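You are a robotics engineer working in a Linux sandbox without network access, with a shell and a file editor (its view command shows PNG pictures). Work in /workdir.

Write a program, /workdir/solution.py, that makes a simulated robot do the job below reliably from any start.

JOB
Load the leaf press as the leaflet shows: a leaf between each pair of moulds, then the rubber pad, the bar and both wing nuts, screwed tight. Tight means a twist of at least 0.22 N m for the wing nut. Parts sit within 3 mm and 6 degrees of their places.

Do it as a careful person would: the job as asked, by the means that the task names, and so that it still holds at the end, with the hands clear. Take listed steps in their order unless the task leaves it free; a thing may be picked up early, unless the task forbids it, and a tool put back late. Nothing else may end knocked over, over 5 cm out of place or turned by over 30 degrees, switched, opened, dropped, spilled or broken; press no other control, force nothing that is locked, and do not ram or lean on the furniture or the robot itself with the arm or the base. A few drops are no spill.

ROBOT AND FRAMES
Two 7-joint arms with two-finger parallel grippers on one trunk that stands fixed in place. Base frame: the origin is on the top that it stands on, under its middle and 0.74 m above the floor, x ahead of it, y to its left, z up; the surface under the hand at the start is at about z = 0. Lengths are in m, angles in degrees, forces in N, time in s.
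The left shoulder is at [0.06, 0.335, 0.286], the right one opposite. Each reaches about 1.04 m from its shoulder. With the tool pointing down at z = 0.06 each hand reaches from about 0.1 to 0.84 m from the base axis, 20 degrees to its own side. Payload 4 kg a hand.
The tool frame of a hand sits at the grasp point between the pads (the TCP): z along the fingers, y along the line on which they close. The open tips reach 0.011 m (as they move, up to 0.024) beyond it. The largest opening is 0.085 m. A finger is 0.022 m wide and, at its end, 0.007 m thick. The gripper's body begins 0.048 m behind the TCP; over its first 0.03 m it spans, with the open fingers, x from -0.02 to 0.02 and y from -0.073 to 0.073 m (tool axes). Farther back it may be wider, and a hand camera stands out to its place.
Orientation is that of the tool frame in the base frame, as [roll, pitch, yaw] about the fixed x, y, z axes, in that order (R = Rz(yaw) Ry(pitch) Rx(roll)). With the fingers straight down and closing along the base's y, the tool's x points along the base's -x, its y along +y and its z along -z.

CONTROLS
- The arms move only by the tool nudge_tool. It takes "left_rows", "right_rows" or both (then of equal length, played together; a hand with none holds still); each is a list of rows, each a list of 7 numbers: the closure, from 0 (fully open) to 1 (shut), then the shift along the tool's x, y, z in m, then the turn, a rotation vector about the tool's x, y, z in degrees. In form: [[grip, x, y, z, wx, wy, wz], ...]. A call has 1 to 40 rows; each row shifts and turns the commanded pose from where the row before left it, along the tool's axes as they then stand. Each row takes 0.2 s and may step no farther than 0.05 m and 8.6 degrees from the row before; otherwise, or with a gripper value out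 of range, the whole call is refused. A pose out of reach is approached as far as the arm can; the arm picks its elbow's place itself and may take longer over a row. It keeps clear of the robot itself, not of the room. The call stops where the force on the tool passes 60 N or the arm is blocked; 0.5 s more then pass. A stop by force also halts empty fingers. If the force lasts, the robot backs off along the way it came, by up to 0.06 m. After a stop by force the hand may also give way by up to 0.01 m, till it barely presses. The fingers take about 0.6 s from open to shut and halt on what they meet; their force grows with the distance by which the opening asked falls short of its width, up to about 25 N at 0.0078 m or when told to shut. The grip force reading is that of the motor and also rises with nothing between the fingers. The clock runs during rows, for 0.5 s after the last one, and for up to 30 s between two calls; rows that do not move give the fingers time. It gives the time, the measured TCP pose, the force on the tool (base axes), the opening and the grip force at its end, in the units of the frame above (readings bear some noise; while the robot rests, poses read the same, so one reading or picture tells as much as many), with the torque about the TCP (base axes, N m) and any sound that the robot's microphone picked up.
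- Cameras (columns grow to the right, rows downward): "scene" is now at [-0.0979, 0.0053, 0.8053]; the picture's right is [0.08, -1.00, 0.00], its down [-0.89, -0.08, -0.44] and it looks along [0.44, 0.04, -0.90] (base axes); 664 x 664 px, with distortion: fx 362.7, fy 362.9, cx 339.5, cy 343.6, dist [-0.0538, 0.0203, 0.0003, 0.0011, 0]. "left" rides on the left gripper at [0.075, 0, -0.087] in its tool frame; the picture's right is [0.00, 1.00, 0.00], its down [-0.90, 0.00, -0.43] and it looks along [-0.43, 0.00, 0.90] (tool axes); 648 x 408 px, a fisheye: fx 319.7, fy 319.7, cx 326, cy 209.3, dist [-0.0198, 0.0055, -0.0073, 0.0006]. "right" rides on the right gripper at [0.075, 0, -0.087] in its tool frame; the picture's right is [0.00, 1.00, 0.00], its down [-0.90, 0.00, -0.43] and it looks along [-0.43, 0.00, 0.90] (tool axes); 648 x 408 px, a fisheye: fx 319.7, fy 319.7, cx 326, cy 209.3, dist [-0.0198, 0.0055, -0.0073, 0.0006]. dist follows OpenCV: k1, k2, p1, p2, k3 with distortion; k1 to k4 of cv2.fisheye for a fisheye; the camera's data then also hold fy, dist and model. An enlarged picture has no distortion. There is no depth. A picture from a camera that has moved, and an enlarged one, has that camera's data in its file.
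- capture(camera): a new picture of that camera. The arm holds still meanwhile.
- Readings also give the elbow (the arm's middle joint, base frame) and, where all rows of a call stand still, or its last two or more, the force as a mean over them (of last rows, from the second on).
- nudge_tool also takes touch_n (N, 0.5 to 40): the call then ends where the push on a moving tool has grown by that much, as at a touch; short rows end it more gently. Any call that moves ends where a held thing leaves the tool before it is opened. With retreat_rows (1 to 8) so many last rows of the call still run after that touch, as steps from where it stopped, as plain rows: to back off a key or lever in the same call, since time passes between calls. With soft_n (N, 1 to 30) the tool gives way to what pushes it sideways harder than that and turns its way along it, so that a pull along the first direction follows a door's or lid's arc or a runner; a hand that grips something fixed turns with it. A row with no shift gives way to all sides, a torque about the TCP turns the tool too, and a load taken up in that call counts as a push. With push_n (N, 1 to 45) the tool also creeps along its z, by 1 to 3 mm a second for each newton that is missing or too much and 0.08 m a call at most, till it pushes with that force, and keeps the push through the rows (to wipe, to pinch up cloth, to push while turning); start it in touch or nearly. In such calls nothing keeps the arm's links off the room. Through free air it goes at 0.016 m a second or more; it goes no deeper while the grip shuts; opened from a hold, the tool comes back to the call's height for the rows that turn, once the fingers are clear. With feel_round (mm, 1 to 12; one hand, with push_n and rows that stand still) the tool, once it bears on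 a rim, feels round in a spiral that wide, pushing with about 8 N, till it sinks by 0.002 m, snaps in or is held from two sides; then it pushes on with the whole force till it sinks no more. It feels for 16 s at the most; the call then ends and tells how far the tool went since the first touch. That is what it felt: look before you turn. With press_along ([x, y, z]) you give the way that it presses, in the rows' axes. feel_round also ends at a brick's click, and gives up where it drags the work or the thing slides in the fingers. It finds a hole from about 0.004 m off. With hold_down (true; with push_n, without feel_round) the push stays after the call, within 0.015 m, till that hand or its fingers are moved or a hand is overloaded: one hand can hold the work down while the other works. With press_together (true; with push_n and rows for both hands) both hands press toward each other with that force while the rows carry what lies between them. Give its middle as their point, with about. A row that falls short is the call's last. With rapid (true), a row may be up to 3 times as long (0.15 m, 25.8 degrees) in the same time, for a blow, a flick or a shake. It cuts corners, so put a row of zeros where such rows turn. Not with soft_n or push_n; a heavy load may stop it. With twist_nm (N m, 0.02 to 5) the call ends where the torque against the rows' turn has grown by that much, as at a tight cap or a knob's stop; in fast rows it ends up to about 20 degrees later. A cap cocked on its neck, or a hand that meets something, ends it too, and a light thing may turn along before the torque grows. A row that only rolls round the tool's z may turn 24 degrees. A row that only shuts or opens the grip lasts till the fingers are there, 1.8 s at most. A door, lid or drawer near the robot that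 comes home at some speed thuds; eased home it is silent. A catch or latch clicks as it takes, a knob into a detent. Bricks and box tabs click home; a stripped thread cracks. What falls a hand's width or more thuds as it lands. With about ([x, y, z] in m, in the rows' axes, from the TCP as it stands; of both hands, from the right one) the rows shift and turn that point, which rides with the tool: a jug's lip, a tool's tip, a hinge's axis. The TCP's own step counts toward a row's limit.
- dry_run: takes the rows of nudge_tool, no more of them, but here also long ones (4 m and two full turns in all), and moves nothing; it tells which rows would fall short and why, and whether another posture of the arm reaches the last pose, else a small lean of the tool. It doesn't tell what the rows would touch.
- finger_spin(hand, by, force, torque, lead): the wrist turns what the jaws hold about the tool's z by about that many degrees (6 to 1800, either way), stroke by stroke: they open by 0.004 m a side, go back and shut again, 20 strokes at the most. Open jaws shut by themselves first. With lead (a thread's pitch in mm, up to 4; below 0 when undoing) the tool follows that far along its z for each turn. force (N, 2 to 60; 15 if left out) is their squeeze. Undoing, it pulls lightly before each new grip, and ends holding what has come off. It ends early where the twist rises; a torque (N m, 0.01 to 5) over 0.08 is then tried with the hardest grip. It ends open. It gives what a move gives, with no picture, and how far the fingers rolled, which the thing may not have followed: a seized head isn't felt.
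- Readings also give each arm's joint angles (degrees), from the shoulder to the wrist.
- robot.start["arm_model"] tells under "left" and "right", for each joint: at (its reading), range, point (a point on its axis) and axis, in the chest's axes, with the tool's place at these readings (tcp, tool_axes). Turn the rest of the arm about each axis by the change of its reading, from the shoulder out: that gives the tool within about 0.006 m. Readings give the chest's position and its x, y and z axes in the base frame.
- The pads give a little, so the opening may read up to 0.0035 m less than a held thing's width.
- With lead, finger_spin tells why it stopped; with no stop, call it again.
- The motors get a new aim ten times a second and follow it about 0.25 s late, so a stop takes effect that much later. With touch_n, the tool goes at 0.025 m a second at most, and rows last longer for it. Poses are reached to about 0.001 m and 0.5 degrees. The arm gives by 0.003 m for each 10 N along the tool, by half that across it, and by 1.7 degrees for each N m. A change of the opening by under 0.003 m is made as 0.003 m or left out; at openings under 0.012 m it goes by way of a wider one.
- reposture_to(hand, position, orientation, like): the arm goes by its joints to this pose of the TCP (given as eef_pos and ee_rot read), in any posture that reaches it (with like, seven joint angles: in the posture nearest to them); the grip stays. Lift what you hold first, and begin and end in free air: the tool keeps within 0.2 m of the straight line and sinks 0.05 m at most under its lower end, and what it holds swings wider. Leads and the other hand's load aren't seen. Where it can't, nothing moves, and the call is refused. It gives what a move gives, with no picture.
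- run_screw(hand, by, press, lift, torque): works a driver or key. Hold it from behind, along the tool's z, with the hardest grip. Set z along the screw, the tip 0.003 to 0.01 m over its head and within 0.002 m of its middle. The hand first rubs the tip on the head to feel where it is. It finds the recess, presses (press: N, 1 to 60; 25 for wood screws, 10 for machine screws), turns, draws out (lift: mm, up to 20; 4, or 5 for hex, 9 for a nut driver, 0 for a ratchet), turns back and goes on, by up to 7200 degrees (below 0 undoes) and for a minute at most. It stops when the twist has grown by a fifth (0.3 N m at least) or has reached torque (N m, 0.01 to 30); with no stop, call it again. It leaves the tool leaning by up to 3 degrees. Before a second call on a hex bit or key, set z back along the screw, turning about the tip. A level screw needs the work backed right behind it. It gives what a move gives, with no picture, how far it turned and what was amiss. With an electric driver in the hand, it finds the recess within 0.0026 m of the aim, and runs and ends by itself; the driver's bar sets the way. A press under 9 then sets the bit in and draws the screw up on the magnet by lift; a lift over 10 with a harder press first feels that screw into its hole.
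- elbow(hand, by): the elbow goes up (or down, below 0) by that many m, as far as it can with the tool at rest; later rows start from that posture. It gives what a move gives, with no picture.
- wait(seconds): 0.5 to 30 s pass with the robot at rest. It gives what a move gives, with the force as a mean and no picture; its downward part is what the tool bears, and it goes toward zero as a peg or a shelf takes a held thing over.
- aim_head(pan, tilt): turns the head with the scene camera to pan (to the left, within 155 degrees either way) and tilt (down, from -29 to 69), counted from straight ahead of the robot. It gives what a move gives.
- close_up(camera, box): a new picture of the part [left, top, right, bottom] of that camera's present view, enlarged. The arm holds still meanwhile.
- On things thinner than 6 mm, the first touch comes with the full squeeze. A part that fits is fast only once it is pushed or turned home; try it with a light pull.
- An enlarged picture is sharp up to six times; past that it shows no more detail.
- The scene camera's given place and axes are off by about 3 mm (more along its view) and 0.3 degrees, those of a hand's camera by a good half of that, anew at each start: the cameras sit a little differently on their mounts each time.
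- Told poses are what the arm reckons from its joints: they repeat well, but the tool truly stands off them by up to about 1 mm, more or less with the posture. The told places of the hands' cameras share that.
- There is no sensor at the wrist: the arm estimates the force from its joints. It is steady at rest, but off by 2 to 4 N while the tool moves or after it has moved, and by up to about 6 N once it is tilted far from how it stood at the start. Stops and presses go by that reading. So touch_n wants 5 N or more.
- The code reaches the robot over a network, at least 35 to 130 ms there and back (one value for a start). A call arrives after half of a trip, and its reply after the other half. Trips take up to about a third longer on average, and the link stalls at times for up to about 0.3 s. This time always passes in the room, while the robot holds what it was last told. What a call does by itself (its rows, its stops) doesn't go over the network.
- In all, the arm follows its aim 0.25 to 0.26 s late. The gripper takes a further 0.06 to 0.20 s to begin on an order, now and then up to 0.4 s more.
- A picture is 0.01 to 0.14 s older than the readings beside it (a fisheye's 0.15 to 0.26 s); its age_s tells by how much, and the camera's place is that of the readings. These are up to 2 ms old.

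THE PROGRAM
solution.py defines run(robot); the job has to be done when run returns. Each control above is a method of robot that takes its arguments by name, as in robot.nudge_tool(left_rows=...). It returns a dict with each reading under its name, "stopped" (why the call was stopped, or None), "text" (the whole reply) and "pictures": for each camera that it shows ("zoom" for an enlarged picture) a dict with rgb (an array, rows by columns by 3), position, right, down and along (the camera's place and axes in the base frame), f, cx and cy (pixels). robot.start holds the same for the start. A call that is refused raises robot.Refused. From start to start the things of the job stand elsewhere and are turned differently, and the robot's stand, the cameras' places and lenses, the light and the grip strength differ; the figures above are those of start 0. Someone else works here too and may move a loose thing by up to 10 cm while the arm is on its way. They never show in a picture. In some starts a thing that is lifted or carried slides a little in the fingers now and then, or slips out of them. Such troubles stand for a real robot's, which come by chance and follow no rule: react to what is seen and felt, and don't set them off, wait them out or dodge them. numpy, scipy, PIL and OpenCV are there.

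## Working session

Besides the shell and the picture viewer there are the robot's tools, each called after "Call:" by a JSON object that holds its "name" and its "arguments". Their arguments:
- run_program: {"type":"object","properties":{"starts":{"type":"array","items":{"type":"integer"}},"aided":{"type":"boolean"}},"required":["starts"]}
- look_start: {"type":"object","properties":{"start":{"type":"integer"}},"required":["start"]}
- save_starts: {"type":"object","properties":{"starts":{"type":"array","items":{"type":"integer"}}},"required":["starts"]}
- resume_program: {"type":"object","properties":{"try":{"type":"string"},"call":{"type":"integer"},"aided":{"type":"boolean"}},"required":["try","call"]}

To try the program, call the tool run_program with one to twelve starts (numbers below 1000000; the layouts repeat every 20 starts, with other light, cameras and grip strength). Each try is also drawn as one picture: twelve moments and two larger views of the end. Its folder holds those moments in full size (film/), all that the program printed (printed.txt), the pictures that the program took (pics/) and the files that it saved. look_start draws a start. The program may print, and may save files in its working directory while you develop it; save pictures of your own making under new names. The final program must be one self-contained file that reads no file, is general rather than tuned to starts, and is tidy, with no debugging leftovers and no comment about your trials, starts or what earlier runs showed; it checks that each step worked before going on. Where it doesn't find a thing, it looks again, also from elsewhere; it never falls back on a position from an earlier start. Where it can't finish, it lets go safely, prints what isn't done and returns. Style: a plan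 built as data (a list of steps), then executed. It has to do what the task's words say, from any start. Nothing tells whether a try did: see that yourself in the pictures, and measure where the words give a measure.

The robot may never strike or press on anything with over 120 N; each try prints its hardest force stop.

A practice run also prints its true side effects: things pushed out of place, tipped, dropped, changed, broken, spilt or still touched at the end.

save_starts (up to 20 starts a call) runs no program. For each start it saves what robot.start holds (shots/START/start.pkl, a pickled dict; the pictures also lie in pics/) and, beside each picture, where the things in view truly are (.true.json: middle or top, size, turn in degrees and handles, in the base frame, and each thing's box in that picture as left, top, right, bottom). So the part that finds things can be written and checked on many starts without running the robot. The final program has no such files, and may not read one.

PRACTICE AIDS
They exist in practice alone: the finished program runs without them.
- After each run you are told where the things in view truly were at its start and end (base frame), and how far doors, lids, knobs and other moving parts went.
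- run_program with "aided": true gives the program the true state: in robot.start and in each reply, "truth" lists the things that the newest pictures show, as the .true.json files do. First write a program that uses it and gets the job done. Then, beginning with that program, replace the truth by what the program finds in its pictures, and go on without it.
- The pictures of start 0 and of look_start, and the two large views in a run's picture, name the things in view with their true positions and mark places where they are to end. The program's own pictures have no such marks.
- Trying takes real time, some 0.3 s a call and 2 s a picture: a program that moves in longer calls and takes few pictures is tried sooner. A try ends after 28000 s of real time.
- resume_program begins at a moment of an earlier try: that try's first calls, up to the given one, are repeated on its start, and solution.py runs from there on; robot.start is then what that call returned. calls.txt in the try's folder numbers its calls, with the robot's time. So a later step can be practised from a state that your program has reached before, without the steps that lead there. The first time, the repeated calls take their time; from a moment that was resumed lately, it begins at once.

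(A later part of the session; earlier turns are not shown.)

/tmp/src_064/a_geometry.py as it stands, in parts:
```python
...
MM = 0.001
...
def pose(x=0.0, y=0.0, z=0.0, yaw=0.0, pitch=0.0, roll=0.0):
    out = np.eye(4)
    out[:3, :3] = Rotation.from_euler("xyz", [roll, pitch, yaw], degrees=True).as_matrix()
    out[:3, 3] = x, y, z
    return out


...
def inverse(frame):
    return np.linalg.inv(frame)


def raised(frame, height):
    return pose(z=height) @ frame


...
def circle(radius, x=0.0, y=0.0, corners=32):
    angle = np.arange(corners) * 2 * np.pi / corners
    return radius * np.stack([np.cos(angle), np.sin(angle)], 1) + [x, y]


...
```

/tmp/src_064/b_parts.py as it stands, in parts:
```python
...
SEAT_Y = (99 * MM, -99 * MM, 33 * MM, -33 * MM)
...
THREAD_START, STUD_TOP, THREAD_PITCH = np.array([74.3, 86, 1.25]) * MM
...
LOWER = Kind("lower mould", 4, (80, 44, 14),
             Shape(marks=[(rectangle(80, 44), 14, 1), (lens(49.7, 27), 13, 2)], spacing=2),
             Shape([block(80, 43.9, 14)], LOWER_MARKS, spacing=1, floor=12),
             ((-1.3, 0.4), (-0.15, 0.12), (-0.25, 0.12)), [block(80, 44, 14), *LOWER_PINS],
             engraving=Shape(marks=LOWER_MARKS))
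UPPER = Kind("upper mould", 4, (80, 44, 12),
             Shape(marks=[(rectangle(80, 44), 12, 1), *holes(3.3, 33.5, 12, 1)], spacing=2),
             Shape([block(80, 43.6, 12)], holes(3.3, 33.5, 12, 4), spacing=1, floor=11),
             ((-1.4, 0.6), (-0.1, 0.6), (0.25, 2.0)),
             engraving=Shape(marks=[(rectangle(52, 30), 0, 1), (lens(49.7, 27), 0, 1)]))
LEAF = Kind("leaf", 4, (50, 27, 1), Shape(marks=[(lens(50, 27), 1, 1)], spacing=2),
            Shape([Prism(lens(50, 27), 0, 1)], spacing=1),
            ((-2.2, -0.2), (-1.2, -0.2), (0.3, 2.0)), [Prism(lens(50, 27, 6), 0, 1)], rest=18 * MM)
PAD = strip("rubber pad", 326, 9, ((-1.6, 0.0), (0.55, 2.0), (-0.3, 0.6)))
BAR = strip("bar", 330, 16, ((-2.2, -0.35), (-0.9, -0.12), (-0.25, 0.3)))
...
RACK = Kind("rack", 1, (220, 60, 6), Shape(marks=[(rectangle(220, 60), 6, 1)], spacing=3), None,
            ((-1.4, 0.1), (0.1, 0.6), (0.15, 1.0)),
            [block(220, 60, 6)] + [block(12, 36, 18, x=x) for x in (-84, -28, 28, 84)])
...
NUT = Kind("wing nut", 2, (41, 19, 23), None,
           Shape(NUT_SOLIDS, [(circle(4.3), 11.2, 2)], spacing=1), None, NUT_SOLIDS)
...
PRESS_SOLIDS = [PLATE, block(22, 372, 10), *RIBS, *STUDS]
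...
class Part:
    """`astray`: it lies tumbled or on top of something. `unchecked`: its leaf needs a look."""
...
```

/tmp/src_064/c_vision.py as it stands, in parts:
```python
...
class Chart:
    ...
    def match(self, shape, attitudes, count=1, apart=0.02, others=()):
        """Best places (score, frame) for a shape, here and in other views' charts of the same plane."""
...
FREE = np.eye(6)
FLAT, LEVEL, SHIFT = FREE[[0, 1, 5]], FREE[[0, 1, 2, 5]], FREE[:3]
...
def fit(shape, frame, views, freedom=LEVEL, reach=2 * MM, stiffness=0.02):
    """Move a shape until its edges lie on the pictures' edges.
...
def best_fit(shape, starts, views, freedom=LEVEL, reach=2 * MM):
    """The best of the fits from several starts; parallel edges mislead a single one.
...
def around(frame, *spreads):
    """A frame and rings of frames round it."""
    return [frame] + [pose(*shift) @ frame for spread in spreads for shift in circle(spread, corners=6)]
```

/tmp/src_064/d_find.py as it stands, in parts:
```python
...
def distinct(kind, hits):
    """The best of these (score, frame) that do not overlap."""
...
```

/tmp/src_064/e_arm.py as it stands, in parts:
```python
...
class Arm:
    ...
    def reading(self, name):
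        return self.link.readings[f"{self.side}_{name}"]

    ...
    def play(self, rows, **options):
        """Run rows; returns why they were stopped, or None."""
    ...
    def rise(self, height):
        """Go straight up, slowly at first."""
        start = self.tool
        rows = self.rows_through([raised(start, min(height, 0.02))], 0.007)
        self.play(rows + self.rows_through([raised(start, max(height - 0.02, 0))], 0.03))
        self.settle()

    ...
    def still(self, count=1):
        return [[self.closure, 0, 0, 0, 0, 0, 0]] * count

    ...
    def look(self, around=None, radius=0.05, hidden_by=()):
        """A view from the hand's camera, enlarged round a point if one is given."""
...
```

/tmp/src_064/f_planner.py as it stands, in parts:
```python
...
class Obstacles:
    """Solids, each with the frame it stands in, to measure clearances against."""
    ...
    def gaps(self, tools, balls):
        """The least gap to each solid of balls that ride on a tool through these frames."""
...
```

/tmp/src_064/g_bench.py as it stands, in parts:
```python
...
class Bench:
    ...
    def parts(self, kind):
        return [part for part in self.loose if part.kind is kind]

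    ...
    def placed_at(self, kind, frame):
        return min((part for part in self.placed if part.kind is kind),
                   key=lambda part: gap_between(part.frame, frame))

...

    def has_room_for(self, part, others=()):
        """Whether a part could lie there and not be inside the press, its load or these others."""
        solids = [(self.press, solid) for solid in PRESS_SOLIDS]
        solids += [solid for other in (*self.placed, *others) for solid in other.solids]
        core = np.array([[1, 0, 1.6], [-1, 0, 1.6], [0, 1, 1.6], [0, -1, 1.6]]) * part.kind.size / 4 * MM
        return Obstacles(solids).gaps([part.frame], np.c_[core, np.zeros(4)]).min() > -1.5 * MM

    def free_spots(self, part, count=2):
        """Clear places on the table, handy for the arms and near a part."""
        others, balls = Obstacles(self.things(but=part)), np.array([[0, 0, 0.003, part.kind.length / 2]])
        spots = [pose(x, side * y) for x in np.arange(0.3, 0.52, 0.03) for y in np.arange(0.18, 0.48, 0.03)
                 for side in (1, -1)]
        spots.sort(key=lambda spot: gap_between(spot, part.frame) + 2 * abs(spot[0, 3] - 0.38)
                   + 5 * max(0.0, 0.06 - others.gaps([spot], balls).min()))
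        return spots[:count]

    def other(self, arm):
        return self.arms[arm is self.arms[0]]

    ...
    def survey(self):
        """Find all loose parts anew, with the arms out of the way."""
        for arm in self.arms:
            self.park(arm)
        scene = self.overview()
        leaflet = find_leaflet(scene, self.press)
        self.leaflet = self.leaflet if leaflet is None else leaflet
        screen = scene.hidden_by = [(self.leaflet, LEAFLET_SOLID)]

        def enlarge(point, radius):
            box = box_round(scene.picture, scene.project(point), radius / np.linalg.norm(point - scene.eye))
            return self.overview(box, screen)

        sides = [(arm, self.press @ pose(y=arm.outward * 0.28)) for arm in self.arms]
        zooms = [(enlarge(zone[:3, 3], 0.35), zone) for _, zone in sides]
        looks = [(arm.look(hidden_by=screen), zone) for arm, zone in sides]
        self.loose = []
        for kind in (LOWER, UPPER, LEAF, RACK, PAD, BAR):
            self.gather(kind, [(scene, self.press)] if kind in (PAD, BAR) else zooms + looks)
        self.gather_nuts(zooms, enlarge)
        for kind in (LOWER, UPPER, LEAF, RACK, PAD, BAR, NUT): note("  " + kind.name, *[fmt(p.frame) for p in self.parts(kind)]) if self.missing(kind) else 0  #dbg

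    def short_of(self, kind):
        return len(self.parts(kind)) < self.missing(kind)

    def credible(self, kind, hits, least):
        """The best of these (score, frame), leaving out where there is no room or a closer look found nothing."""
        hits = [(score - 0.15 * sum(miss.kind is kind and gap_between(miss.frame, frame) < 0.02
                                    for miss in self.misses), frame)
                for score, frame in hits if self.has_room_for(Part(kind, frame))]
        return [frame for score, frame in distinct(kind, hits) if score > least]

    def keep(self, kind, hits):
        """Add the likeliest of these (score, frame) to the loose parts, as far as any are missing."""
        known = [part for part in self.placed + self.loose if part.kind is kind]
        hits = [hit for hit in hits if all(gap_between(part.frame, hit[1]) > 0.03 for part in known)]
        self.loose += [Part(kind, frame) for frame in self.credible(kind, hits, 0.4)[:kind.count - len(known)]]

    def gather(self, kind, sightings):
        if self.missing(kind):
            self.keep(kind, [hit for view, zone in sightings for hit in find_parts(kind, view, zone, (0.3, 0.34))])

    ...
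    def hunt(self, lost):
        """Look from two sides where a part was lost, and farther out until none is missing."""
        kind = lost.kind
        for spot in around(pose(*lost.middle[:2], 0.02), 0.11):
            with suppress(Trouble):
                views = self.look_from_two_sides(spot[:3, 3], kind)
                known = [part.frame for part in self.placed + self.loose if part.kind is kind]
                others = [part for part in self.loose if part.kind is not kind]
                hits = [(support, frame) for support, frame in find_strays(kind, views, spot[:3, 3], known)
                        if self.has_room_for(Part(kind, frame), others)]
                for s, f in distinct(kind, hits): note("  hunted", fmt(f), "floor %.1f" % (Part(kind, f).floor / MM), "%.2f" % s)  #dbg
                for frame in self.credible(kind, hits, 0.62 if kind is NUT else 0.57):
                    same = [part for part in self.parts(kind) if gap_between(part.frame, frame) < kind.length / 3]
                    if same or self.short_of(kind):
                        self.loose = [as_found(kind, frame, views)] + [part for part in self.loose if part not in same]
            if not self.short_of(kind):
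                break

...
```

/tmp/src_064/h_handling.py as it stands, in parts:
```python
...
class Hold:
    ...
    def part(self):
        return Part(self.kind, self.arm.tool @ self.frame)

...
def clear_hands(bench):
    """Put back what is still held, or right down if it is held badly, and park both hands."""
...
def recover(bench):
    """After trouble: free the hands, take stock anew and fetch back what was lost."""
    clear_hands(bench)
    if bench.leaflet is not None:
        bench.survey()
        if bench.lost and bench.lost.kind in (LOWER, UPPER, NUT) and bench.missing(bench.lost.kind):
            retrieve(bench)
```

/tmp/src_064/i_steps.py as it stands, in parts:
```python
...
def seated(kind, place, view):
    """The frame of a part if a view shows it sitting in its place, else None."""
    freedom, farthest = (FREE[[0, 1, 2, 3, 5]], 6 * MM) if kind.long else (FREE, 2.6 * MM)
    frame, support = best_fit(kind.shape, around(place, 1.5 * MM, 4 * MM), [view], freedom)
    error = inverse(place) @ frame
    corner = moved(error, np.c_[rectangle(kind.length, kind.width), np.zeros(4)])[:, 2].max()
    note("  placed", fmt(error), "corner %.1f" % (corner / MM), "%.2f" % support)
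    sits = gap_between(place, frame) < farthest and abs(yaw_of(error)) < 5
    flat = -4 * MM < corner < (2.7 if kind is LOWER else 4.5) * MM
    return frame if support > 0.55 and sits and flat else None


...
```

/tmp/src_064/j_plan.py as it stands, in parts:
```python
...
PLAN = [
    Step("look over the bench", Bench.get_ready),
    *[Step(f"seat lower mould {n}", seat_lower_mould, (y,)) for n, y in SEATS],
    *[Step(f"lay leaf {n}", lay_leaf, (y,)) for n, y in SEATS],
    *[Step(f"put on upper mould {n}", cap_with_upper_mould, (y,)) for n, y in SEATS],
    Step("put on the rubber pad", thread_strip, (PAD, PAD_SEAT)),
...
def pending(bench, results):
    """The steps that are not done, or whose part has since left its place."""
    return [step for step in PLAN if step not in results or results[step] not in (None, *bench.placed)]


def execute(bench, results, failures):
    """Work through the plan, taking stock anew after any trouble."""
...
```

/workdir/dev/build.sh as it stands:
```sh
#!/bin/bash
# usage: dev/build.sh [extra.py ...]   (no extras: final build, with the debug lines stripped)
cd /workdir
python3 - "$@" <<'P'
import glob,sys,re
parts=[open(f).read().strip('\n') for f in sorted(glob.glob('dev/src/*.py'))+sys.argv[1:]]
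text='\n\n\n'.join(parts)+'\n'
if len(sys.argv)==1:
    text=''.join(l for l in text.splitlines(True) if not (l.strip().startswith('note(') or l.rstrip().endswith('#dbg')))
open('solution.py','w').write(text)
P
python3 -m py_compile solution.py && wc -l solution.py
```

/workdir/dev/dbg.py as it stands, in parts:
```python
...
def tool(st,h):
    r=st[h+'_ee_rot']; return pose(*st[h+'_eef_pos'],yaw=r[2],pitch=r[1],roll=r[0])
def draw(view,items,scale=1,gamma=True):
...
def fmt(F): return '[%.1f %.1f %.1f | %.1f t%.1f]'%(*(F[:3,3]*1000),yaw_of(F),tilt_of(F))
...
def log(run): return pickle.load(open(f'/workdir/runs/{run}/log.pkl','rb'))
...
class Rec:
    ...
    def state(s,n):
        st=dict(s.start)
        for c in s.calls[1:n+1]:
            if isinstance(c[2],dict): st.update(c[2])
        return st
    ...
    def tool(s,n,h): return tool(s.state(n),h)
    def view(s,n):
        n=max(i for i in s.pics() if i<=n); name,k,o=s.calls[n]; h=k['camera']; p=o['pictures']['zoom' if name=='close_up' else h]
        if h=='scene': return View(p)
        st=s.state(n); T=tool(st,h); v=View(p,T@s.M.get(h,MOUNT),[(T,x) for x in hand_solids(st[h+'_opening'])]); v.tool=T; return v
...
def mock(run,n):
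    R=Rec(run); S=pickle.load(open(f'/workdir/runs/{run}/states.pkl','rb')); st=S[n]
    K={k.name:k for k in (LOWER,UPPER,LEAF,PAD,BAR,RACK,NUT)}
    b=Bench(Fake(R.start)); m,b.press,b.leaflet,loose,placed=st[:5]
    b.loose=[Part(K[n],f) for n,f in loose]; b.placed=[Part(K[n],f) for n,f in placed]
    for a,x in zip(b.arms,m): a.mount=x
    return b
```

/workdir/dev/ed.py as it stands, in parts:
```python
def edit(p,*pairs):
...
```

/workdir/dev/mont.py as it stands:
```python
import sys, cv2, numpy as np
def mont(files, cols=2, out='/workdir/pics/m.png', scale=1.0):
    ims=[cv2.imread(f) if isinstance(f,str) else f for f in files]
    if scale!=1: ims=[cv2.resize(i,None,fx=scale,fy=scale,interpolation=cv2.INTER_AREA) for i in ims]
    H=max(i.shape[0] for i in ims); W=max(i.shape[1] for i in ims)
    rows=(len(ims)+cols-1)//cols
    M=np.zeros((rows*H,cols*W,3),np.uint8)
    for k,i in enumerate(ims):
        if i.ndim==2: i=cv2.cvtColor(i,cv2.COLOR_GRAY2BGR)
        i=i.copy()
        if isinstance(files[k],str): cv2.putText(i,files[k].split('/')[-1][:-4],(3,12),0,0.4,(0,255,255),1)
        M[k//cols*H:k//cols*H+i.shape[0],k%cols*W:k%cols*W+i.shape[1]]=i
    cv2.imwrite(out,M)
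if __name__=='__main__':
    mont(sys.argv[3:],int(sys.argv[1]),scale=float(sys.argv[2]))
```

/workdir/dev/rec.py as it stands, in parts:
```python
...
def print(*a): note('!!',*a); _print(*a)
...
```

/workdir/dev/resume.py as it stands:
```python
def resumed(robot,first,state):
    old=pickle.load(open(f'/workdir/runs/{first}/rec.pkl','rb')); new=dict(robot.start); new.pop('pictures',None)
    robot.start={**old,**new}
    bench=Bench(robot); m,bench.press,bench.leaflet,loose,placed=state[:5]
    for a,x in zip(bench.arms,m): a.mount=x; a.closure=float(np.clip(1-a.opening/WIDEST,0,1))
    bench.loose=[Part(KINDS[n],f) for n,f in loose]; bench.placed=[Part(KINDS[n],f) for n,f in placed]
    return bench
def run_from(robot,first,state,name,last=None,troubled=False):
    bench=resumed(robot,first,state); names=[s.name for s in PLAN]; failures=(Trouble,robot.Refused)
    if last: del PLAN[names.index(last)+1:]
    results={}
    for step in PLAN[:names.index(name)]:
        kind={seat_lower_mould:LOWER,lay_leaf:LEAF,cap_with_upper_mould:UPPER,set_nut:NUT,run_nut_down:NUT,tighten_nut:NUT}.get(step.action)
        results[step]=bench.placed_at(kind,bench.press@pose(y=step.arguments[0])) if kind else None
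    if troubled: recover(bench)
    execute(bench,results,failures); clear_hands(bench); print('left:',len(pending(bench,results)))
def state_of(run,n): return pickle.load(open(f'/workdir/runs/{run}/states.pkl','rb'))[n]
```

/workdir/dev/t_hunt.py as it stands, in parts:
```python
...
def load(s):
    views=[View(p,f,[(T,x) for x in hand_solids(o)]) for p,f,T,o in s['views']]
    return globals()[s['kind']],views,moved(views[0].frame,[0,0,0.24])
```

```bash
cd /workdir; cat > /tmp/t9.py <<'E'
exec(open('/workdir/dev/dbg.py').read())
import re
def note(*a): pass
for run,n in (('064_start108',312),('046_start98',260),('043_start78',257),('046_start95',314),('043_start88',333),('043_start82',308),('064_start101',296),('064_start108',264)):
    R=Rec(run); S=pickle.load(open(f'/workdir/runs/{run}/states.pkl','rb')); k=max(i for i in S if i<n); b=mock(run,k); R.M={a.side:a.mount for a in b.arms}
    v=R.view(n); T=v.tool
    L=open(f'/workdir/runs/{run}/log.txt').read().split('\n')
    i=max(j for j,l in enumerate(L) if re.match(r'\s*\d+ put on upper',l) and int(l.split()[0])<n); seat=SEAT_Y[int(L[i].split()[-1])-1]
    mould=b.placed_at(LOWER,b.press@pose(y=seat))
    place=raised(mould.frame,LOWER.height+0.048); F,s=best_fit(UPPER.shape,around(place,2*MM,4*MM),[v],FREE,2.5*MM)
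    v.hidden_by+=Part(UPPER,F).solids
    A,sa=fit(LOWER.shape,mould.frame,[v],FLAT,2.5*MM); 
    fits=[fit(LOWER.shape,st,[v],FLAT,2*MM) for st in around(mould.frame,1.5*MM)]; B,sb=max(fits,key=lambda h:h[1])
    end=[l for l in L[i:] if 'placed' in l or 'lowered' in l or 'felt' in l][:2]
    print(run,n,'held %.2f'%s,fmt(inverse(mould.frame)@A),'%.2f'%sa,fmt(inverse(mould.frame)@B),'%.2f'%sb,[e[:60] for e in end])
E
python3 /tmp/t9.py
```

```text
064_start108 312 held 0.88 [-0.6 3.0 0.0 | -0.5 t0.0] 0.68 [-0.5 2.9 0.0 | -0.2 t0.0] 0.70 ['316   lowered True [ 0.28 -0.16  7.82] [2.0, -2.3, -1.4]', '318   felt None [ 1.74 -2.35  0.64] [-8.5, 0.7, 9.2]']
046_start98 260 held 0.96 [-1.5 -2.4 0.0 | -0.0 t0.0] 0.76 [-1.5 -2.3 0.0 | -0.1 t0.0] 0.77 ['263   lowered True [-0.28  0.51 -0.64] [-1.2, 0.0, -1.5]', '267   placed [0.5 -0.7 -0.4 | -0.1 t0.9] corner 0.2 0.98']
043_start78 257 held 0.97 [0.5 -1.8 0.0 | 1.5 t0.0] 0.62 [0.6 -1.6 0.0 | 1.8 t0.0] 0.74 ['260   lowered False [ 0.88 -0.04  0.02] [-0.3, -0.5, 4.0]', '264   placed [-0.5 0.2 0.4 | 0.1 t0.9] corner 0.9 0.99']
046_start95 314 held 0.97 [1.9 -0.4 0.0 | 0.2 t0.0] 0.71 [1.9 -0.4 0.0 | 0.2 t0.0] 0.71 ['322   lowered False [0.16 0.55 0.37] [-0.6, 0.5, 4.6]', '326   placed [-0.6 0.6 0.1 | 0.1 t0.2] corner 0.3 0.93']
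043_start88 333 held 0.92 [1.6 1.0 0.0 | -0.2 t0.0] 0.73 [1.6 1.0 0.0 | -0.2 t0.0] 0.73 ['337   lowered True [-0.06 -0.34 -0.16] [0.2, 1.6, 0.3]', '341   placed [-0.3 -0.5 0.5 | 0.2 t0.5] corner 0.8 0.94']
043_start82 308 held 0.98 [1.6 -1.3 0.0 | -0.2 t0.0] 0.75 [1.6 -1.2 0.0 | -0.2 t0.0] 0.79 ['310   lowered True [-0.09 -0.07  0.45] [-0.6, -0.9, -0.6]', '314   placed [-0.3 -0.2 0.0 | 0.4 t0.1] corner 0.1 0.96']
064_start101 296 held 0.97 [-1.9 -0.4 0.0 | 0.6 t0.0] 0.75 [-1.9 -0.5 0.0 | 0.7 t0.0] 0.79 ['298   lowered False [0.7  0.46 0.55] [0.1, -2.1, 6.9]', '302   placed [-0.9 -0.7 0.5 | 0.4 t0.1] corner 0.6 0.92']
064_start108 264 held 0.96 [-1.2 0.2 0.0 | 0.1 t0.0] 0.75 [-1.2 0.2 0.0 | 0.1 t0.0] 0.75 ['267   lowered True [-0.1   0.34  1.15] [-2.0, 0.9, -2.8]', '271   placed [-0.2 -0.3 1.0 | -0.4 t0.7] corner 1.4 0.96']
```

```bash
cd /workdir; cat > /tmp/e7.py <<'E'
exec(open('dev/ed.py').read())
edit('g_bench.py',
 (('''    def has_room_for(self''','''    def free_spots'''),
 '''    def has_room_for(self, part, others=()):
        """Whether a part could lie there and not be inside the press, its load, the rack or these others."""
        solids = [(self.press, solid) for solid in PRESS_SOLIDS]
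        solids += [solid for other in (*self.placed, *self.parts(RACK), *others) for solid in other.solids]
        core = np.array([[1, 0, 1], [-1, 0, 1], [0, 1, 1], [0, -1, 1]]) * part.kind.size / 4 * MM
        return Obstacles(solids).gaps([part.frame], np.c_[core, np.zeros(4)]).min() > -1.5 * MM

'''),
 ('''        for kind in (LOWER, UPPER, LEAF, RACK, PAD, BAR):
            self.gather(kind, [(scene, self.press)] if kind in (PAD, BAR)''','''        for kind in (RACK, LOWER, UPPER, LEAF, PAD, BAR):
            self.gather(kind, [(scene, self.press)] if kind in (PAD, BAR)'''),
 ('''        return [frame for score, frame in distinct(kind, hits) if score > least]''','''        return [(score, frame) for score, frame in distinct(kind, hits) if score > least]'''),
 ('''[Part(kind, frame) for frame in self.credible(kind, hits, 0.4)''','''[Part(kind, frame) for _, frame in self.credible(kind, hits, 0.4)'''),
 ('''                for frame in self.credible(kind, hits, 0.62''','''                for support, frame in self.credible(kind, hits, 0.62'''),
 ('''                    if same or self.short_of(kind):''','''                    if same or self.short_of(kind) or support > 0.8:'''))
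edit('i_steps.py',
 ('''    """The frame of a part if a view shows it sitting in its place, else None."""
    freedom, farthest = (FREE[[0, 1, 2, 3, 5]], 6 * MM) if kind.long else (FREE, 2.6 * MM)
''','''    """The frame of a part if a view shows it sitting in its place, else None.

    A part with holes can lie that low only if it is on its pins or studs.
    """
    freedom, farthest = FREE[[0, 1, 2, 3, 5]] if kind.long else FREE, (2.6 if kind is LOWER else 6) * MM
'''))
E
python3 /tmp/e7.py; grep -n "has_room_for\|credible(" dev/src/*.py; cat > /tmp/t10.py <<'E'
exec(open('/workdir/dev/dbg.py').read())
def note(*a): pass
b=mock('064_start108',299); r=b.parts(RACK)[0]; print(fmt(r.frame))
for k,F in ((UPPER,pose(0.4395,0.1873,0,2)),(LOWER,pose(0.4395,0.1873,0,2)),(UPPER,pose(0.4395,0.22,0.006,2)),(UPPER,pose(0.2893,0.0559,0.0311,0)),(UPPER,pose(0.2893,0.0559,0.028,0)),(BAR,r.frame@pose(x=-0.11-0.165+0.04)),(NUT,b.press@pose(y=0.148,z=THREAD_START)),(PAD,b.press@pose(z=0.041,yaw=90))):
    print(k.name,fmt(F),b.has_room_for(Part(k,F)))
for x in (-84,-28,28,84): print(b.has_room_for(Part(LEAF,r.frame@pose(x*MM,0,0.018,90))),end=' ')
# every start: survey's parts must all keep their room
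import re
bad=n=0
for f in sorted(glob.glob('/workdir/runs/0[46][1346]_start*/states.pkl')):
    run=f.split('/')[-2]
    try: S=pickle.load(open(f,'rb'))
    except Exception: continue
    K={k.name:k for k in (LOWER,UPPER,LEAF,PAD,BAR,RACK,NUT)}
    st=S[min(S)]; b.press=st[1]; b.loose=[Part(K[a],F) for a,F in st[3]]; b.placed=[]
    for p in b.loose:
        if p.kind is not RACK:
            n+=1
            if not b.has_room_for(p): bad+=1; print(run,p.kind.name,fmt(p.frame))
print(n,bad)
E
python3 /tmp/t10.py
```

```text
dev/src/g_bench.py:38:    def has_room_for(self, part, others=()):
dev/src/g_bench.py:180:    def credible(self, kind, hits, least):
dev/src/g_bench.py:184:                for score, frame in hits if self.has_room_for(Part(kind, frame))]
dev/src/g_bench.py:191:        self.loose += [Part(kind, frame) for _, frame in self.credible(kind, hits, 0.4)[:kind.count - len(known)]]
dev/src/g_bench.py:216:                        if self.has_room_for(Part(kind, frame), others)]
dev/src/g_bench.py:218:                for support, frame in self.credible(kind, hits, 0.62 if kind is NUT else 0.57):
[435.5 277.9 0.0 | 90.7 t0.0]
upper mould [439.5 187.3 0.0 | 2.0 t0.0] False
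lower mould [439.5 187.3 0.0 | 2.0 t0.0] False
upper mould [439.5 220.0 6.0 | 2.0 t0.0] True
upper mould [289.3 55.9 31.1 | 0.0 t0.0] True
upper mould [289.3 55.9 28.0 | 0.0 t0.0] True
bar [438.5 42.9 0.0 | 90.7 t0.0] True
wing nut [288.2 171.9 74.3 | -0.0 t0.0] True
rubber pad [288.1 23.9 41.0 | 90.0 t0.0] True
True True True True 712 0
```

```bash
cd /workdir; cat > /tmp/e8.py <<'E'
exec(open('dev/ed.py').read())
edit('g_bench.py',
 ('''        core = np.array([[1, 0, 1], [-1, 0, 1], [0, 1, 1], [0, -1, 1]]) * part.kind.size / 4 * MM
        return Obstacles(solids).gaps([part.frame], np.c_[core, np.zeros(4)]).min() > -1.5 * MM''',
 '''        core = np.array([(x, y, z) for x, y in circle(1, corners=4) for z in (1, 2)]) * part.kind.size / 4 * MM
        return Obstacles(solids).gaps([part.frame], np.c_[core, np.zeros(8)]).min() > -1.5 * MM'''))
E
python3 /tmp/e8.py; python3 /tmp/t10.py | tail -10
cat > dev/x26.py <<'E'
def run(robot):
    first='064_start108'; st=state_of(first,299); bench=resumed(robot,first,st)
    bench.lost=Part(UPPER,bench.press@pose(y=SEAT_Y[2],z=0.03))
    names=[s.name for s in PLAN]; PLAN[:]=PLAN[names.index('put on upper mould 3'):names.index('put on upper mould 4')+1]
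    recover(bench); results={}; execute(bench,results,(Trouble,robot.Refused)); clear_hands(bench); print('left:',len(pending(bench,results)))
E
dev/build.sh dev/resume.py dev/x26.py dev/rec.py
```

```text
[435.5 277.9 0.0 | 90.7 t0.0]
upper mould [439.5 187.3 0.0 | 2.0 t0.0] False
lower mould [439.5 187.3 0.0 | 2.0 t0.0] False
upper mould [439.5 220.0 6.0 | 2.0 t0.0] True
upper mould [289.3 55.9 31.1 | 0.0 t0.0] True
upper mould [289.3 55.9 28.0 | 0.0 t0.0] True
bar [438.5 42.9 0.0 | 90.7 t0.0] True
wing nut [288.2 171.9 74.3 | -0.0 t0.0] True
rubber pad [288.1 23.9 41.0 | 90.0 t0.0] True
True True True True 712 0
2186 solution.py
```

Call:
{"name": "resume_program", "arguments": {"try": "064_start108", "call": 331}}

```text
start 108: the program ran to its end; ended at 1255 s after 287 calls; force stops 0; side effects: none; picture: runs/065_start108/film.png
truly, at the start (base frame, m): lower mould middle [0.226, 0.278, 0.011], turned -81.0 degrees; leaf blank middle [0.432, 0.36, 0.019], turned -89.0 degrees; upper mould middle [0.176, -0.196, 0.006], turned -108.0 degrees; lower mould middle [0.163, 0.395, 0.011], turned -116.0 degrees; leaf blank middle [0.433, 0.304, 0.019], turned -89.0 degrees; upper mould middle [0.208, -0.345, 0.006], turned -101.0 degrees; lower mould middle [0.342, 0.287, 0.011], turned -93.0 degrees; leaf blank middle [0.434, 0.248, 0.019], turned -89.0 degrees; upper mould middle [0.321, -0.218, 0.006], turned 145.0 degrees; lower mould middle [0.284, 0.377, 0.011], turned -58.0 degrees; leaf blank middle [0.435, 0.192, 0.019], turned -89.0 degrees; upper mould middle [0.34, -0.323, 0.006], turned -102.0 degrees; rubber pad middle [0.185, 0.041, 0.005], turned -91.0 degrees; press bar middle [0.41, -0.017, 0.008], turned -92.0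 degrees; wing nut middle [0.501, -0.258, 0.012], turned -47.0 degrees; wing nut middle [0.464, -0.348, 0.012], turned 31.0 degrees
truly, at the end (base frame, m): lower mould middle [0.27, 0.064, 0.032], turned -89.0 degrees; leaf blank middle [0.288, -0.008, 0.029], turned -89.0 degrees; upper mould middle [0.349, 0.042, 0.021], turned 83.0 degrees; lower mould middle [0.288, -0.009, 0.027], turned -90.0 degrees; leaf blank middle [0.272, 0.032, 0.025], turned -79.0 degrees; upper mould middle [0.208, -0.345, 0.006], turned -101.0 degrees; lower mould middle [0.287, 0.123, 0.027], turned -90.0 degrees; upper mould middle [0.288, 0.123, 0.036], turned -91.0 degrees; lower mould middle [0.289, -0.075, 0.027], turned -90.0 degrees; upper mould middle [0.289, -0.075, 0.036], turned -90.0 degrees; rubber pad middle [0.185, 0.041, 0.005], turned -91.0 degrees; press bar middle [0.41, -0.017, 0.008], turned -92.0 degrees; wing nut middle [0.501, -0.258, 0.012], turned -47.0 degrees; wing nut middle [0.464, -0.348, 0.012], turned 31.0 degrees; leaf rest middle [0.433, 0.276, 0.009], turned -89.0 degrees; green stock box middle [0.598, 0.474, 0.029], turned -88.0 degrees
put on upper mould 3: the upper mould does not sit in its place
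put on upper mould 3: the leaf is not on its mould
put on upper mould 3: the leaf is not on its mould
put on upper mould 3: the leaf is not on its mould
put on upper mould 3: the leaf is not on its mould
put on upper mould 3: the leaf is not on its mould
put on upper mould 3: the leaf is not on its mould
put on upper mould 3: the leaf is not on its mould
put on upper mould 3: the leaf is not on its mould
left: 2
```

```bash
cd /workdir; cut -c1-170 runs/065_start108/log.txt | grep -v "speck\|wing nut\|rack \|rubber pad \[\| bar \[" | head -60
```

```text
 15   upper mould [213.4 -350.2 0.0 | 169.2 t0.0]
 21   hunted [289.6 55.9 31.0 | 0.2 t0.4] floor 30.7 0.91
 21   left grip 80 lean 15 cost 0.6 [289.6 55.9 31.0 | 0.2 t0.4]
 24   sighted [0.3 0.4 -0.0 | 0.0 t0.0] 0.97
 36   put down [ 0.09 -0.57  1.58]
 49   hunted [360.5 -269.9 2.4 | 150.1 t0.8] floor 1.8 0.72
 49 put on upper mould 3
 56   mould [1.4 -0.6 0.0 | 0.2 t0.0] 0.85
 56   leaf [0.8 0.8 0.0 | 1.8 t0.0] 0.99
 56   right grip 44 lean 0 cost 0.9 [360.0 -268.8 0.0 | 150.2 t0.0]
 61   sighted [0.2 0.5 0.0 | 0.0 t0.0] 0.97
 65   sighted [-0.1 0.2 0.0 | 0.2 t0.0] 0.94
 71   in hand [-0.3 -0.0 0.8 | 0.0 t0.1] [0.   0.12 0.03] 0.97 [-0.2 -0.0 0.7 | 0.0 t0.0] 0.97
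 71   mould [-0.2 0.6 0.0 | 0.1 t0.0] 0.99
 76   lowered True [0.13 0.36 0.69] [-0.5, -0.2, -4.1]
 80   placed [4.5 1.2 0.6 | 0.5 t10.5] corner 4.9 0.36
 87   placed [1.8 -5.4 -0.7 | -0.9 t4.4] corner 2.8 0.52
 87 !! put on upper mould 3: the upper mould does not sit in its place
102   upper mould [213.4 -350.2 0.0 | 169.2 t0.0] [363.9 41.4 0.0 | 170.6 t0.0]
108 put on upper mould 3
111   mould [-0.5 -0.1 0.0 | -0.0 t0.0] 0.28
111   leaf [0.1 -2.4 0.0 | -0.1 t0.0] 0.24
111 !! put on upper mould 3: the leaf is not on its mould
126   upper mould [213.4 -350.2 0.0 | 169.3 t0.0] [364.2 41.4 0.0 | 170.4 t0.0]
132 put on upper mould 3
135   mould [-0.2 -0.1 0.0 | -0.1 t0.0] 0.27
135   leaf [0.1 -2.2 0.0 | 0.3 t0.0] 0.23
135 !! put on upper mould 3: the leaf is not on its mould
150   upper mould [213.4 -350.2 0.0 | 169.2 t0.0] [364.1 41.4 0.0 | 170.6 t0.0]
156 put on upper mould 3
159   mould [-0.5 -0.2 0.0 | 0.1 t0.0] 0.27
159   leaf [-0.0 -1.8 0.0 | 1.9 t0.0] 0.21
159 !! put on upper mould 3: the leaf is not on its mould
174   upper mould [213.4 -350.2 0.0 | 169.2 t0.0] [364.0 41.4 0.0 | 170.7 t0.0]
180 put on upper mould 3
183   mould [-0.4 -0.2 0.0 | -0.1 t0.0] 0.28
183   leaf [-3.3 -1.5 0.0 | -1.2 t0.0] 0.21
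183 !! put on upper mould 3: the leaf is not on its mould
198   upper mould [213.4 -350.2 0.0 | 169.2 t0.0] [364.1 41.4 0.0 | 170.5 t0.0]
204 put on upper mould 3
207   mould [-0.4 -0.1 0.0 | -0.0 t0.0] 0.28
207   leaf [1.7 -2.6 0.0 | 2.1 t0.0] 0.21
207 !! put on upper mould 3: the leaf is not on its mould
222   upper mould [213.4 -350.2 0.0 | 169.2 t0.0] [364.0 41.5 0.0 | 170.6 t0.0]
228 put on upper mould 3
231   mould [-0.6 -0.2 0.0 | -0.2 t0.0] 0.27
231   leaf [1.2 -2.7 0.0 | 0.3 t0.0] 0.21
231 !! put on upper mould 3: the leaf is not on its mould
246   upper mould [213.4 -350.2 0.0 | 169.3 t0.0] [364.0 41.4 0.0 | 170.6 t0.0]
252 put on upper mould 3
255   mould [-0.5 -0.3 0.0 | -0.0 t0.0] 0.28
255   leaf [1.2 -2.8 0.0 | 0.4 t0.0] 0.21
255 !! put on upper mould 3: the leaf is not on its mould
270   upper mould [213.4 -350.2 0.0 | 169.2 t0.0] [363.9 41.4 0.0 | 170.7 t0.0]
276 put on upper mould 3
279   mould [-0.4 -0.2 0.0 | -0.1 t0.0] 0.27
279   leaf [-0.1 -1.6 0.0 | 2.6 t0.0] 0.22
279 !! put on upper mould 3: the leaf is not on its mould
287 !! left: 2
```

```bash
cd /workdir; cat > /tmp/t11.py <<'E'
exec(open('/workdir/dev/dbg.py').read())
R=Rec('065_start108'); R0=Rec('064_start108'); R.start={**R0.start,**R.start}; R.M=R0.M
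for n in range(71,82):
    c=R.calls[n]; st=R.state(n); k=c[1]
    rows=k.get('right_rows')
    print(n,c[0],{a:b for a,b in k.items() if 'rows' not in a and a!='box'},(len(rows),np.round(rows[0][0],3)) if rows else '',fmt(tool(st,'right')),st['right_opening'],st['right_grip_force'],st['right_ft_force'],st.get('stopped'),[l for l in c[2].get('text','').split('\n') if 'heard' in l])
mont([draw(R.view(n),[]) for n in (71,80,87)],3,scale=1)
E
python3 /tmp/t11.py; grep -h -A12 "put on upper" runs/0[46]*/log.txt | grep -c "grip 44";  grep -h -A3 "put on upper" runs/0[46]*/log.txt | grep "grip 44" | wc -l; grep -h -A3 "put on upper" runs/0[46]*/log.txt | grep "grip 80" | wc -l;  grep -h -A1 "seat lower" runs/0[46]*/log.txt | grep -c "grip 44"
```

```text
71 close_up {'camera': 'right'}  [287.6 57.7 101.3 | -0.4 t179.6] 0.0442 38.6 [-1.3, -1.6, -3.7] None []
72 nudge_tool {'touch_n': 10} (8, np.float64(0.625)) [287.2 57.0 66.4 | -0.4 t179.8] 0.0442 38.6 [-1.1, -0.2, -4.6] None []
73 nudge_tool {} (1, np.float64(0.625)) [288.4 57.8 65.0 | -0.4 t179.6] 0.0442 39.0 [-0.6, -0.5, -4.7] None []
74 nudge_tool {} (1, np.float64(0.625)) [286.9 58.0 65.2 | 0.1 t179.5] 0.0442 39.0 [0.8, 0.5, -4.2] None []
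75 nudge_tool {} (1, np.float64(0.625)) [287.4 57.9 65.0 | -0.4 t179.7] 0.0442 38.6 [0.4, -0.7, -5.1] None []
76 nudge_tool {'touch_n': 9} (10, np.float64(0.625)) [287.5 58.0 54.9 | -0.4 t179.5] 0.0442 38.8 [-0.5, -0.2, -4.1] stopped in row 10 (right hand): the force on the tool changed by as much as was asked; the commanded pose now lies on the row's line, as far along as the tool got []
77 nudge_tool {} (2, np.float64(0.423)) [287.3 58.2 55.8 | -0.4 t179.4] 0.0496 0.6 [-0.2, 0.4, 0.2] None []
78 nudge_tool {} (5, np.float64(0.423)) [287.4 58.1 115.2 | -0.5 t179.6] 0.0496 0.0 [-0.7, -0.4, -1.7] None []
79 wait {'seconds': 0.5}  [287.4 58.0 115.3 | -0.4 t179.5] 0.0496 0.1 [-0.9, -0.7, -1.7] None []
80 close_up {'camera': 'right'}  [287.4 58.0 115.3 | -0.4 t179.5] 0.0496 0.1 [-0.9, -0.7, -1.7] None []
81 nudge_tool {} (26, np.float64(0.423)) [473.5 -402.8 336.6 | -9.7 t179.5] 0.0496 0.0 [0.0, 0.8, -0.4] None []
85
85
136
70
```

View /workdir/pics/m.png

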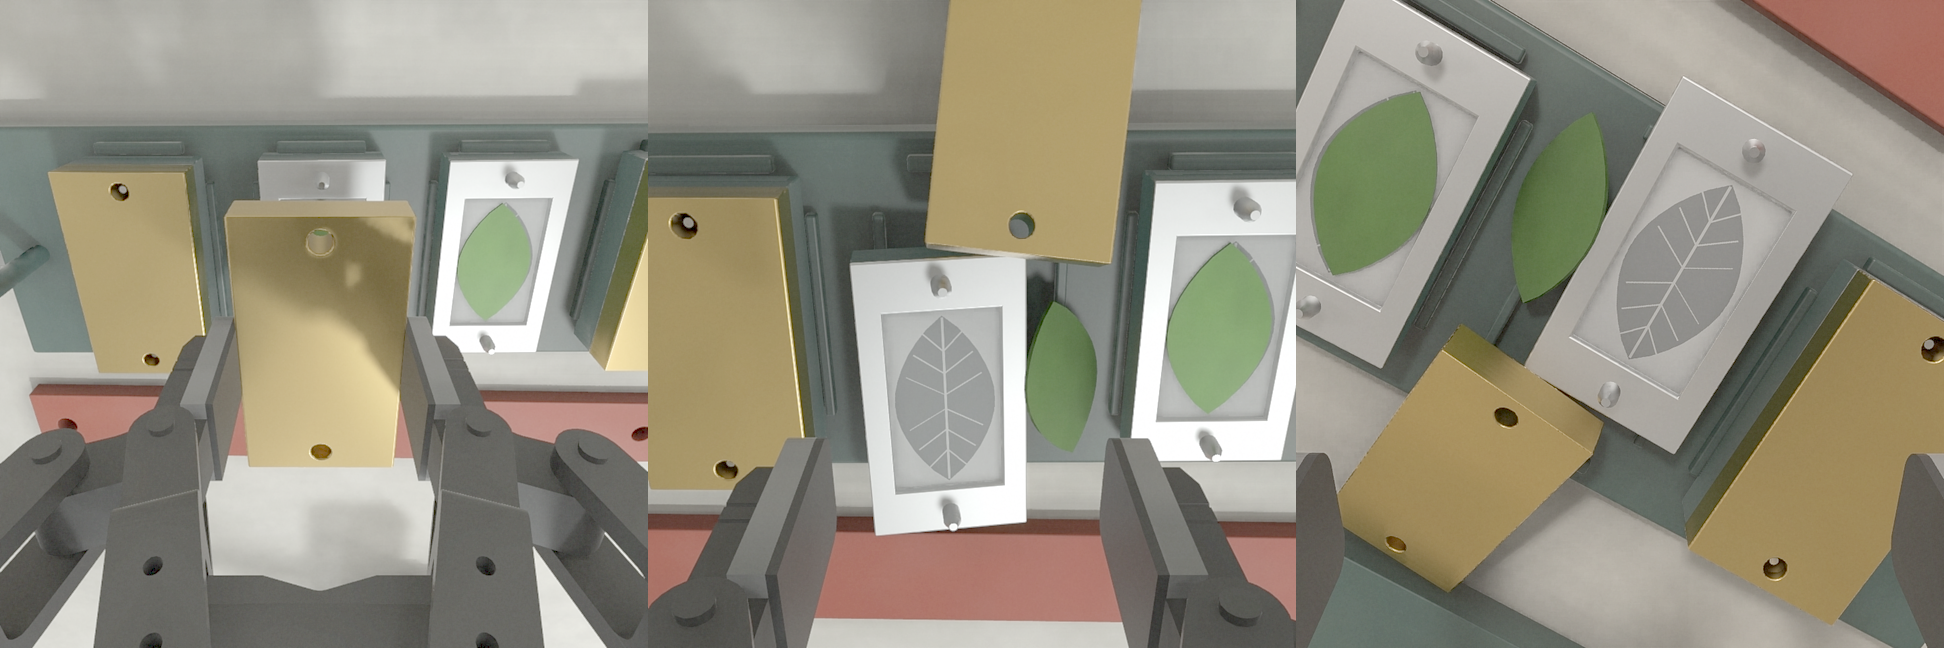

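```bash
cd /workdir; sed -n '404,412p' runs/065_start108/calls.txt; cat > dev/x27.py <<'E'
def run(robot):
    first='064_start108'; bench=resumed(robot,first,state_of(first,299)); arm=bench.arms[1]
    def truth(tag):
        arm.look(); note(tag,fmt(arm.tool),arm.reading('ft_force'),[(t['name'][:5],t['centre'],t['yaw'],t['tilt']) for t in bench.link.readings['truth'] if abs(t['centre'][1]-0.055)<0.035 and 0.24<t['centre'][0]<0.38])
    truth('start')
    arm.closure=0.423; arm.play(arm.still(2)); truth('opened'); arm.rise(0.06); truth('risen')
E
dev/build.sh dev/resume.py dev/x27.py dev/rec.py
```

```text
404 737.0 s nudge_tool
405 737.8 s nudge_tool
406 738.7 s nudge_tool
407 741.6 s nudge_tool
408 743.1 s nudge_tool
409 744.7 s nudge_tool
410 745.9 s wait
411 746.0 s close_up
412 752.2 s nudge_tool
2187 solution.py
```

Call:
{"name": "resume_program", "arguments": {"try": "065_start108", "call": 407, "aided": true}}

```text
start 108: the program ran to its end; ended at 746 s after 6 calls; force stops 0; side effects: none; picture: runs/066_start108/film.png
truly, at the start (base frame, m): lower mould middle [0.226, 0.278, 0.011], turned -81.0 degrees; leaf blank middle [0.432, 0.36, 0.019], turned -89.0 degrees; upper mould middle [0.176, -0.196, 0.006], turned -108.0 degrees; lower mould middle [0.163, 0.395, 0.011], turned -116.0 degrees; leaf blank middle [0.433, 0.304, 0.019], turned -89.0 degrees; upper mould middle [0.208, -0.345, 0.006], turned -101.0 degrees; lower mould middle [0.342, 0.287, 0.011], turned -93.0 degrees; leaf blank middle [0.434, 0.248, 0.019], turned -89.0 degrees; upper mould middle [0.321, -0.218, 0.006], turned 145.0 degrees; lower mould middle [0.284, 0.377, 0.011], turned -58.0 degrees; leaf blank middle [0.435, 0.192, 0.019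], turned -89.0 degrees; upper mould middle [0.34, -0.323, 0.006], turned -102.0 degrees; rubber pad middle [0.185, 0.041, 0.005], turned -91.0 degrees; press bar middle [0.41, -0.017, 0.008], turned -92.0 degrees; wing nut middle [0.501, -0.258, 0.012], turned -47.0 degrees; wing nut middle [0.464, -0.348, 0.012], turned 31.0 degrees
truly, at the end (base frame, m): lower mould middle [0.289, 0.057, 0.027], turned -90.0 degrees; leaf blank middle [0.288, -0.008, 0.029], turned -89.0 degrees; upper mould middle [0.289, 0.057, 0.036], turned 90.0 degrees; lower mould middle [0.288, -0.009, 0.027], turned -90.0 degrees; upper mould middle [0.208, -0.345, 0.006], turned -101.0 degrees; lower mould middle [0.287, 0.123, 0.027], turned -90.0 degrees; upper mould middle [0.288, 0.123, 0.036], turned -91.0 degrees; lower mould middle [0.289, -0.075, 0.027], turned -90.0 degrees; upper mould middle [0.289, -0.075, 0.036], turned -90.0 degrees; rubber pad middle [0.185, 0.041, 0.005], turned -91.0 degrees; press bar middle [0.41, -0.017, 0.008], turned -92.0 degrees; wing nut middle [0.501, -0.258, 0.012], turned -47.0 degrees; wing nut middle [0.464, -0.348, 0.012], turned 31.0 degrees; leaf rest middle [0.433, 0.276, 0.009], turned -89.0 degrees; leaflet middle [0.589, 0.022, 0.133], turned -90.0 degrees; green stock box middle [0.598, 0.474, 0.029], turned -88.0 degrees
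```

```bash
cd /workdir; cat runs/066_start108/log.txt | cut -c1-400
```

```text
  1 start [288.2 58.0 59.3 | -0.4 t179.8] [-0.2, 0.4, -2.1] [('lower', [0.289, 0.057, 0.027], -90.0, 0), ('upper', [0.289, 0.057, 0.036], 90.0, 1)]
  3 opened [288.1 58.1 59.3 | -0.3 t179.3] [0.2, 0.3, -1.4] [('lower', [0.289, 0.057, 0.027], -90.0, 0), ('upper', [0.289, 0.057, 0.036], 90.0, 0)]
  6 risen [287.0 57.7 119.2 | -0.3 t179.3] [-2.0, 0.1, -0.9] [('lower', [0.289, 0.057, 0.027], -90.0, 0), ('upper', [0.289, 0.057, 0.036], 90.0, 0)]
```

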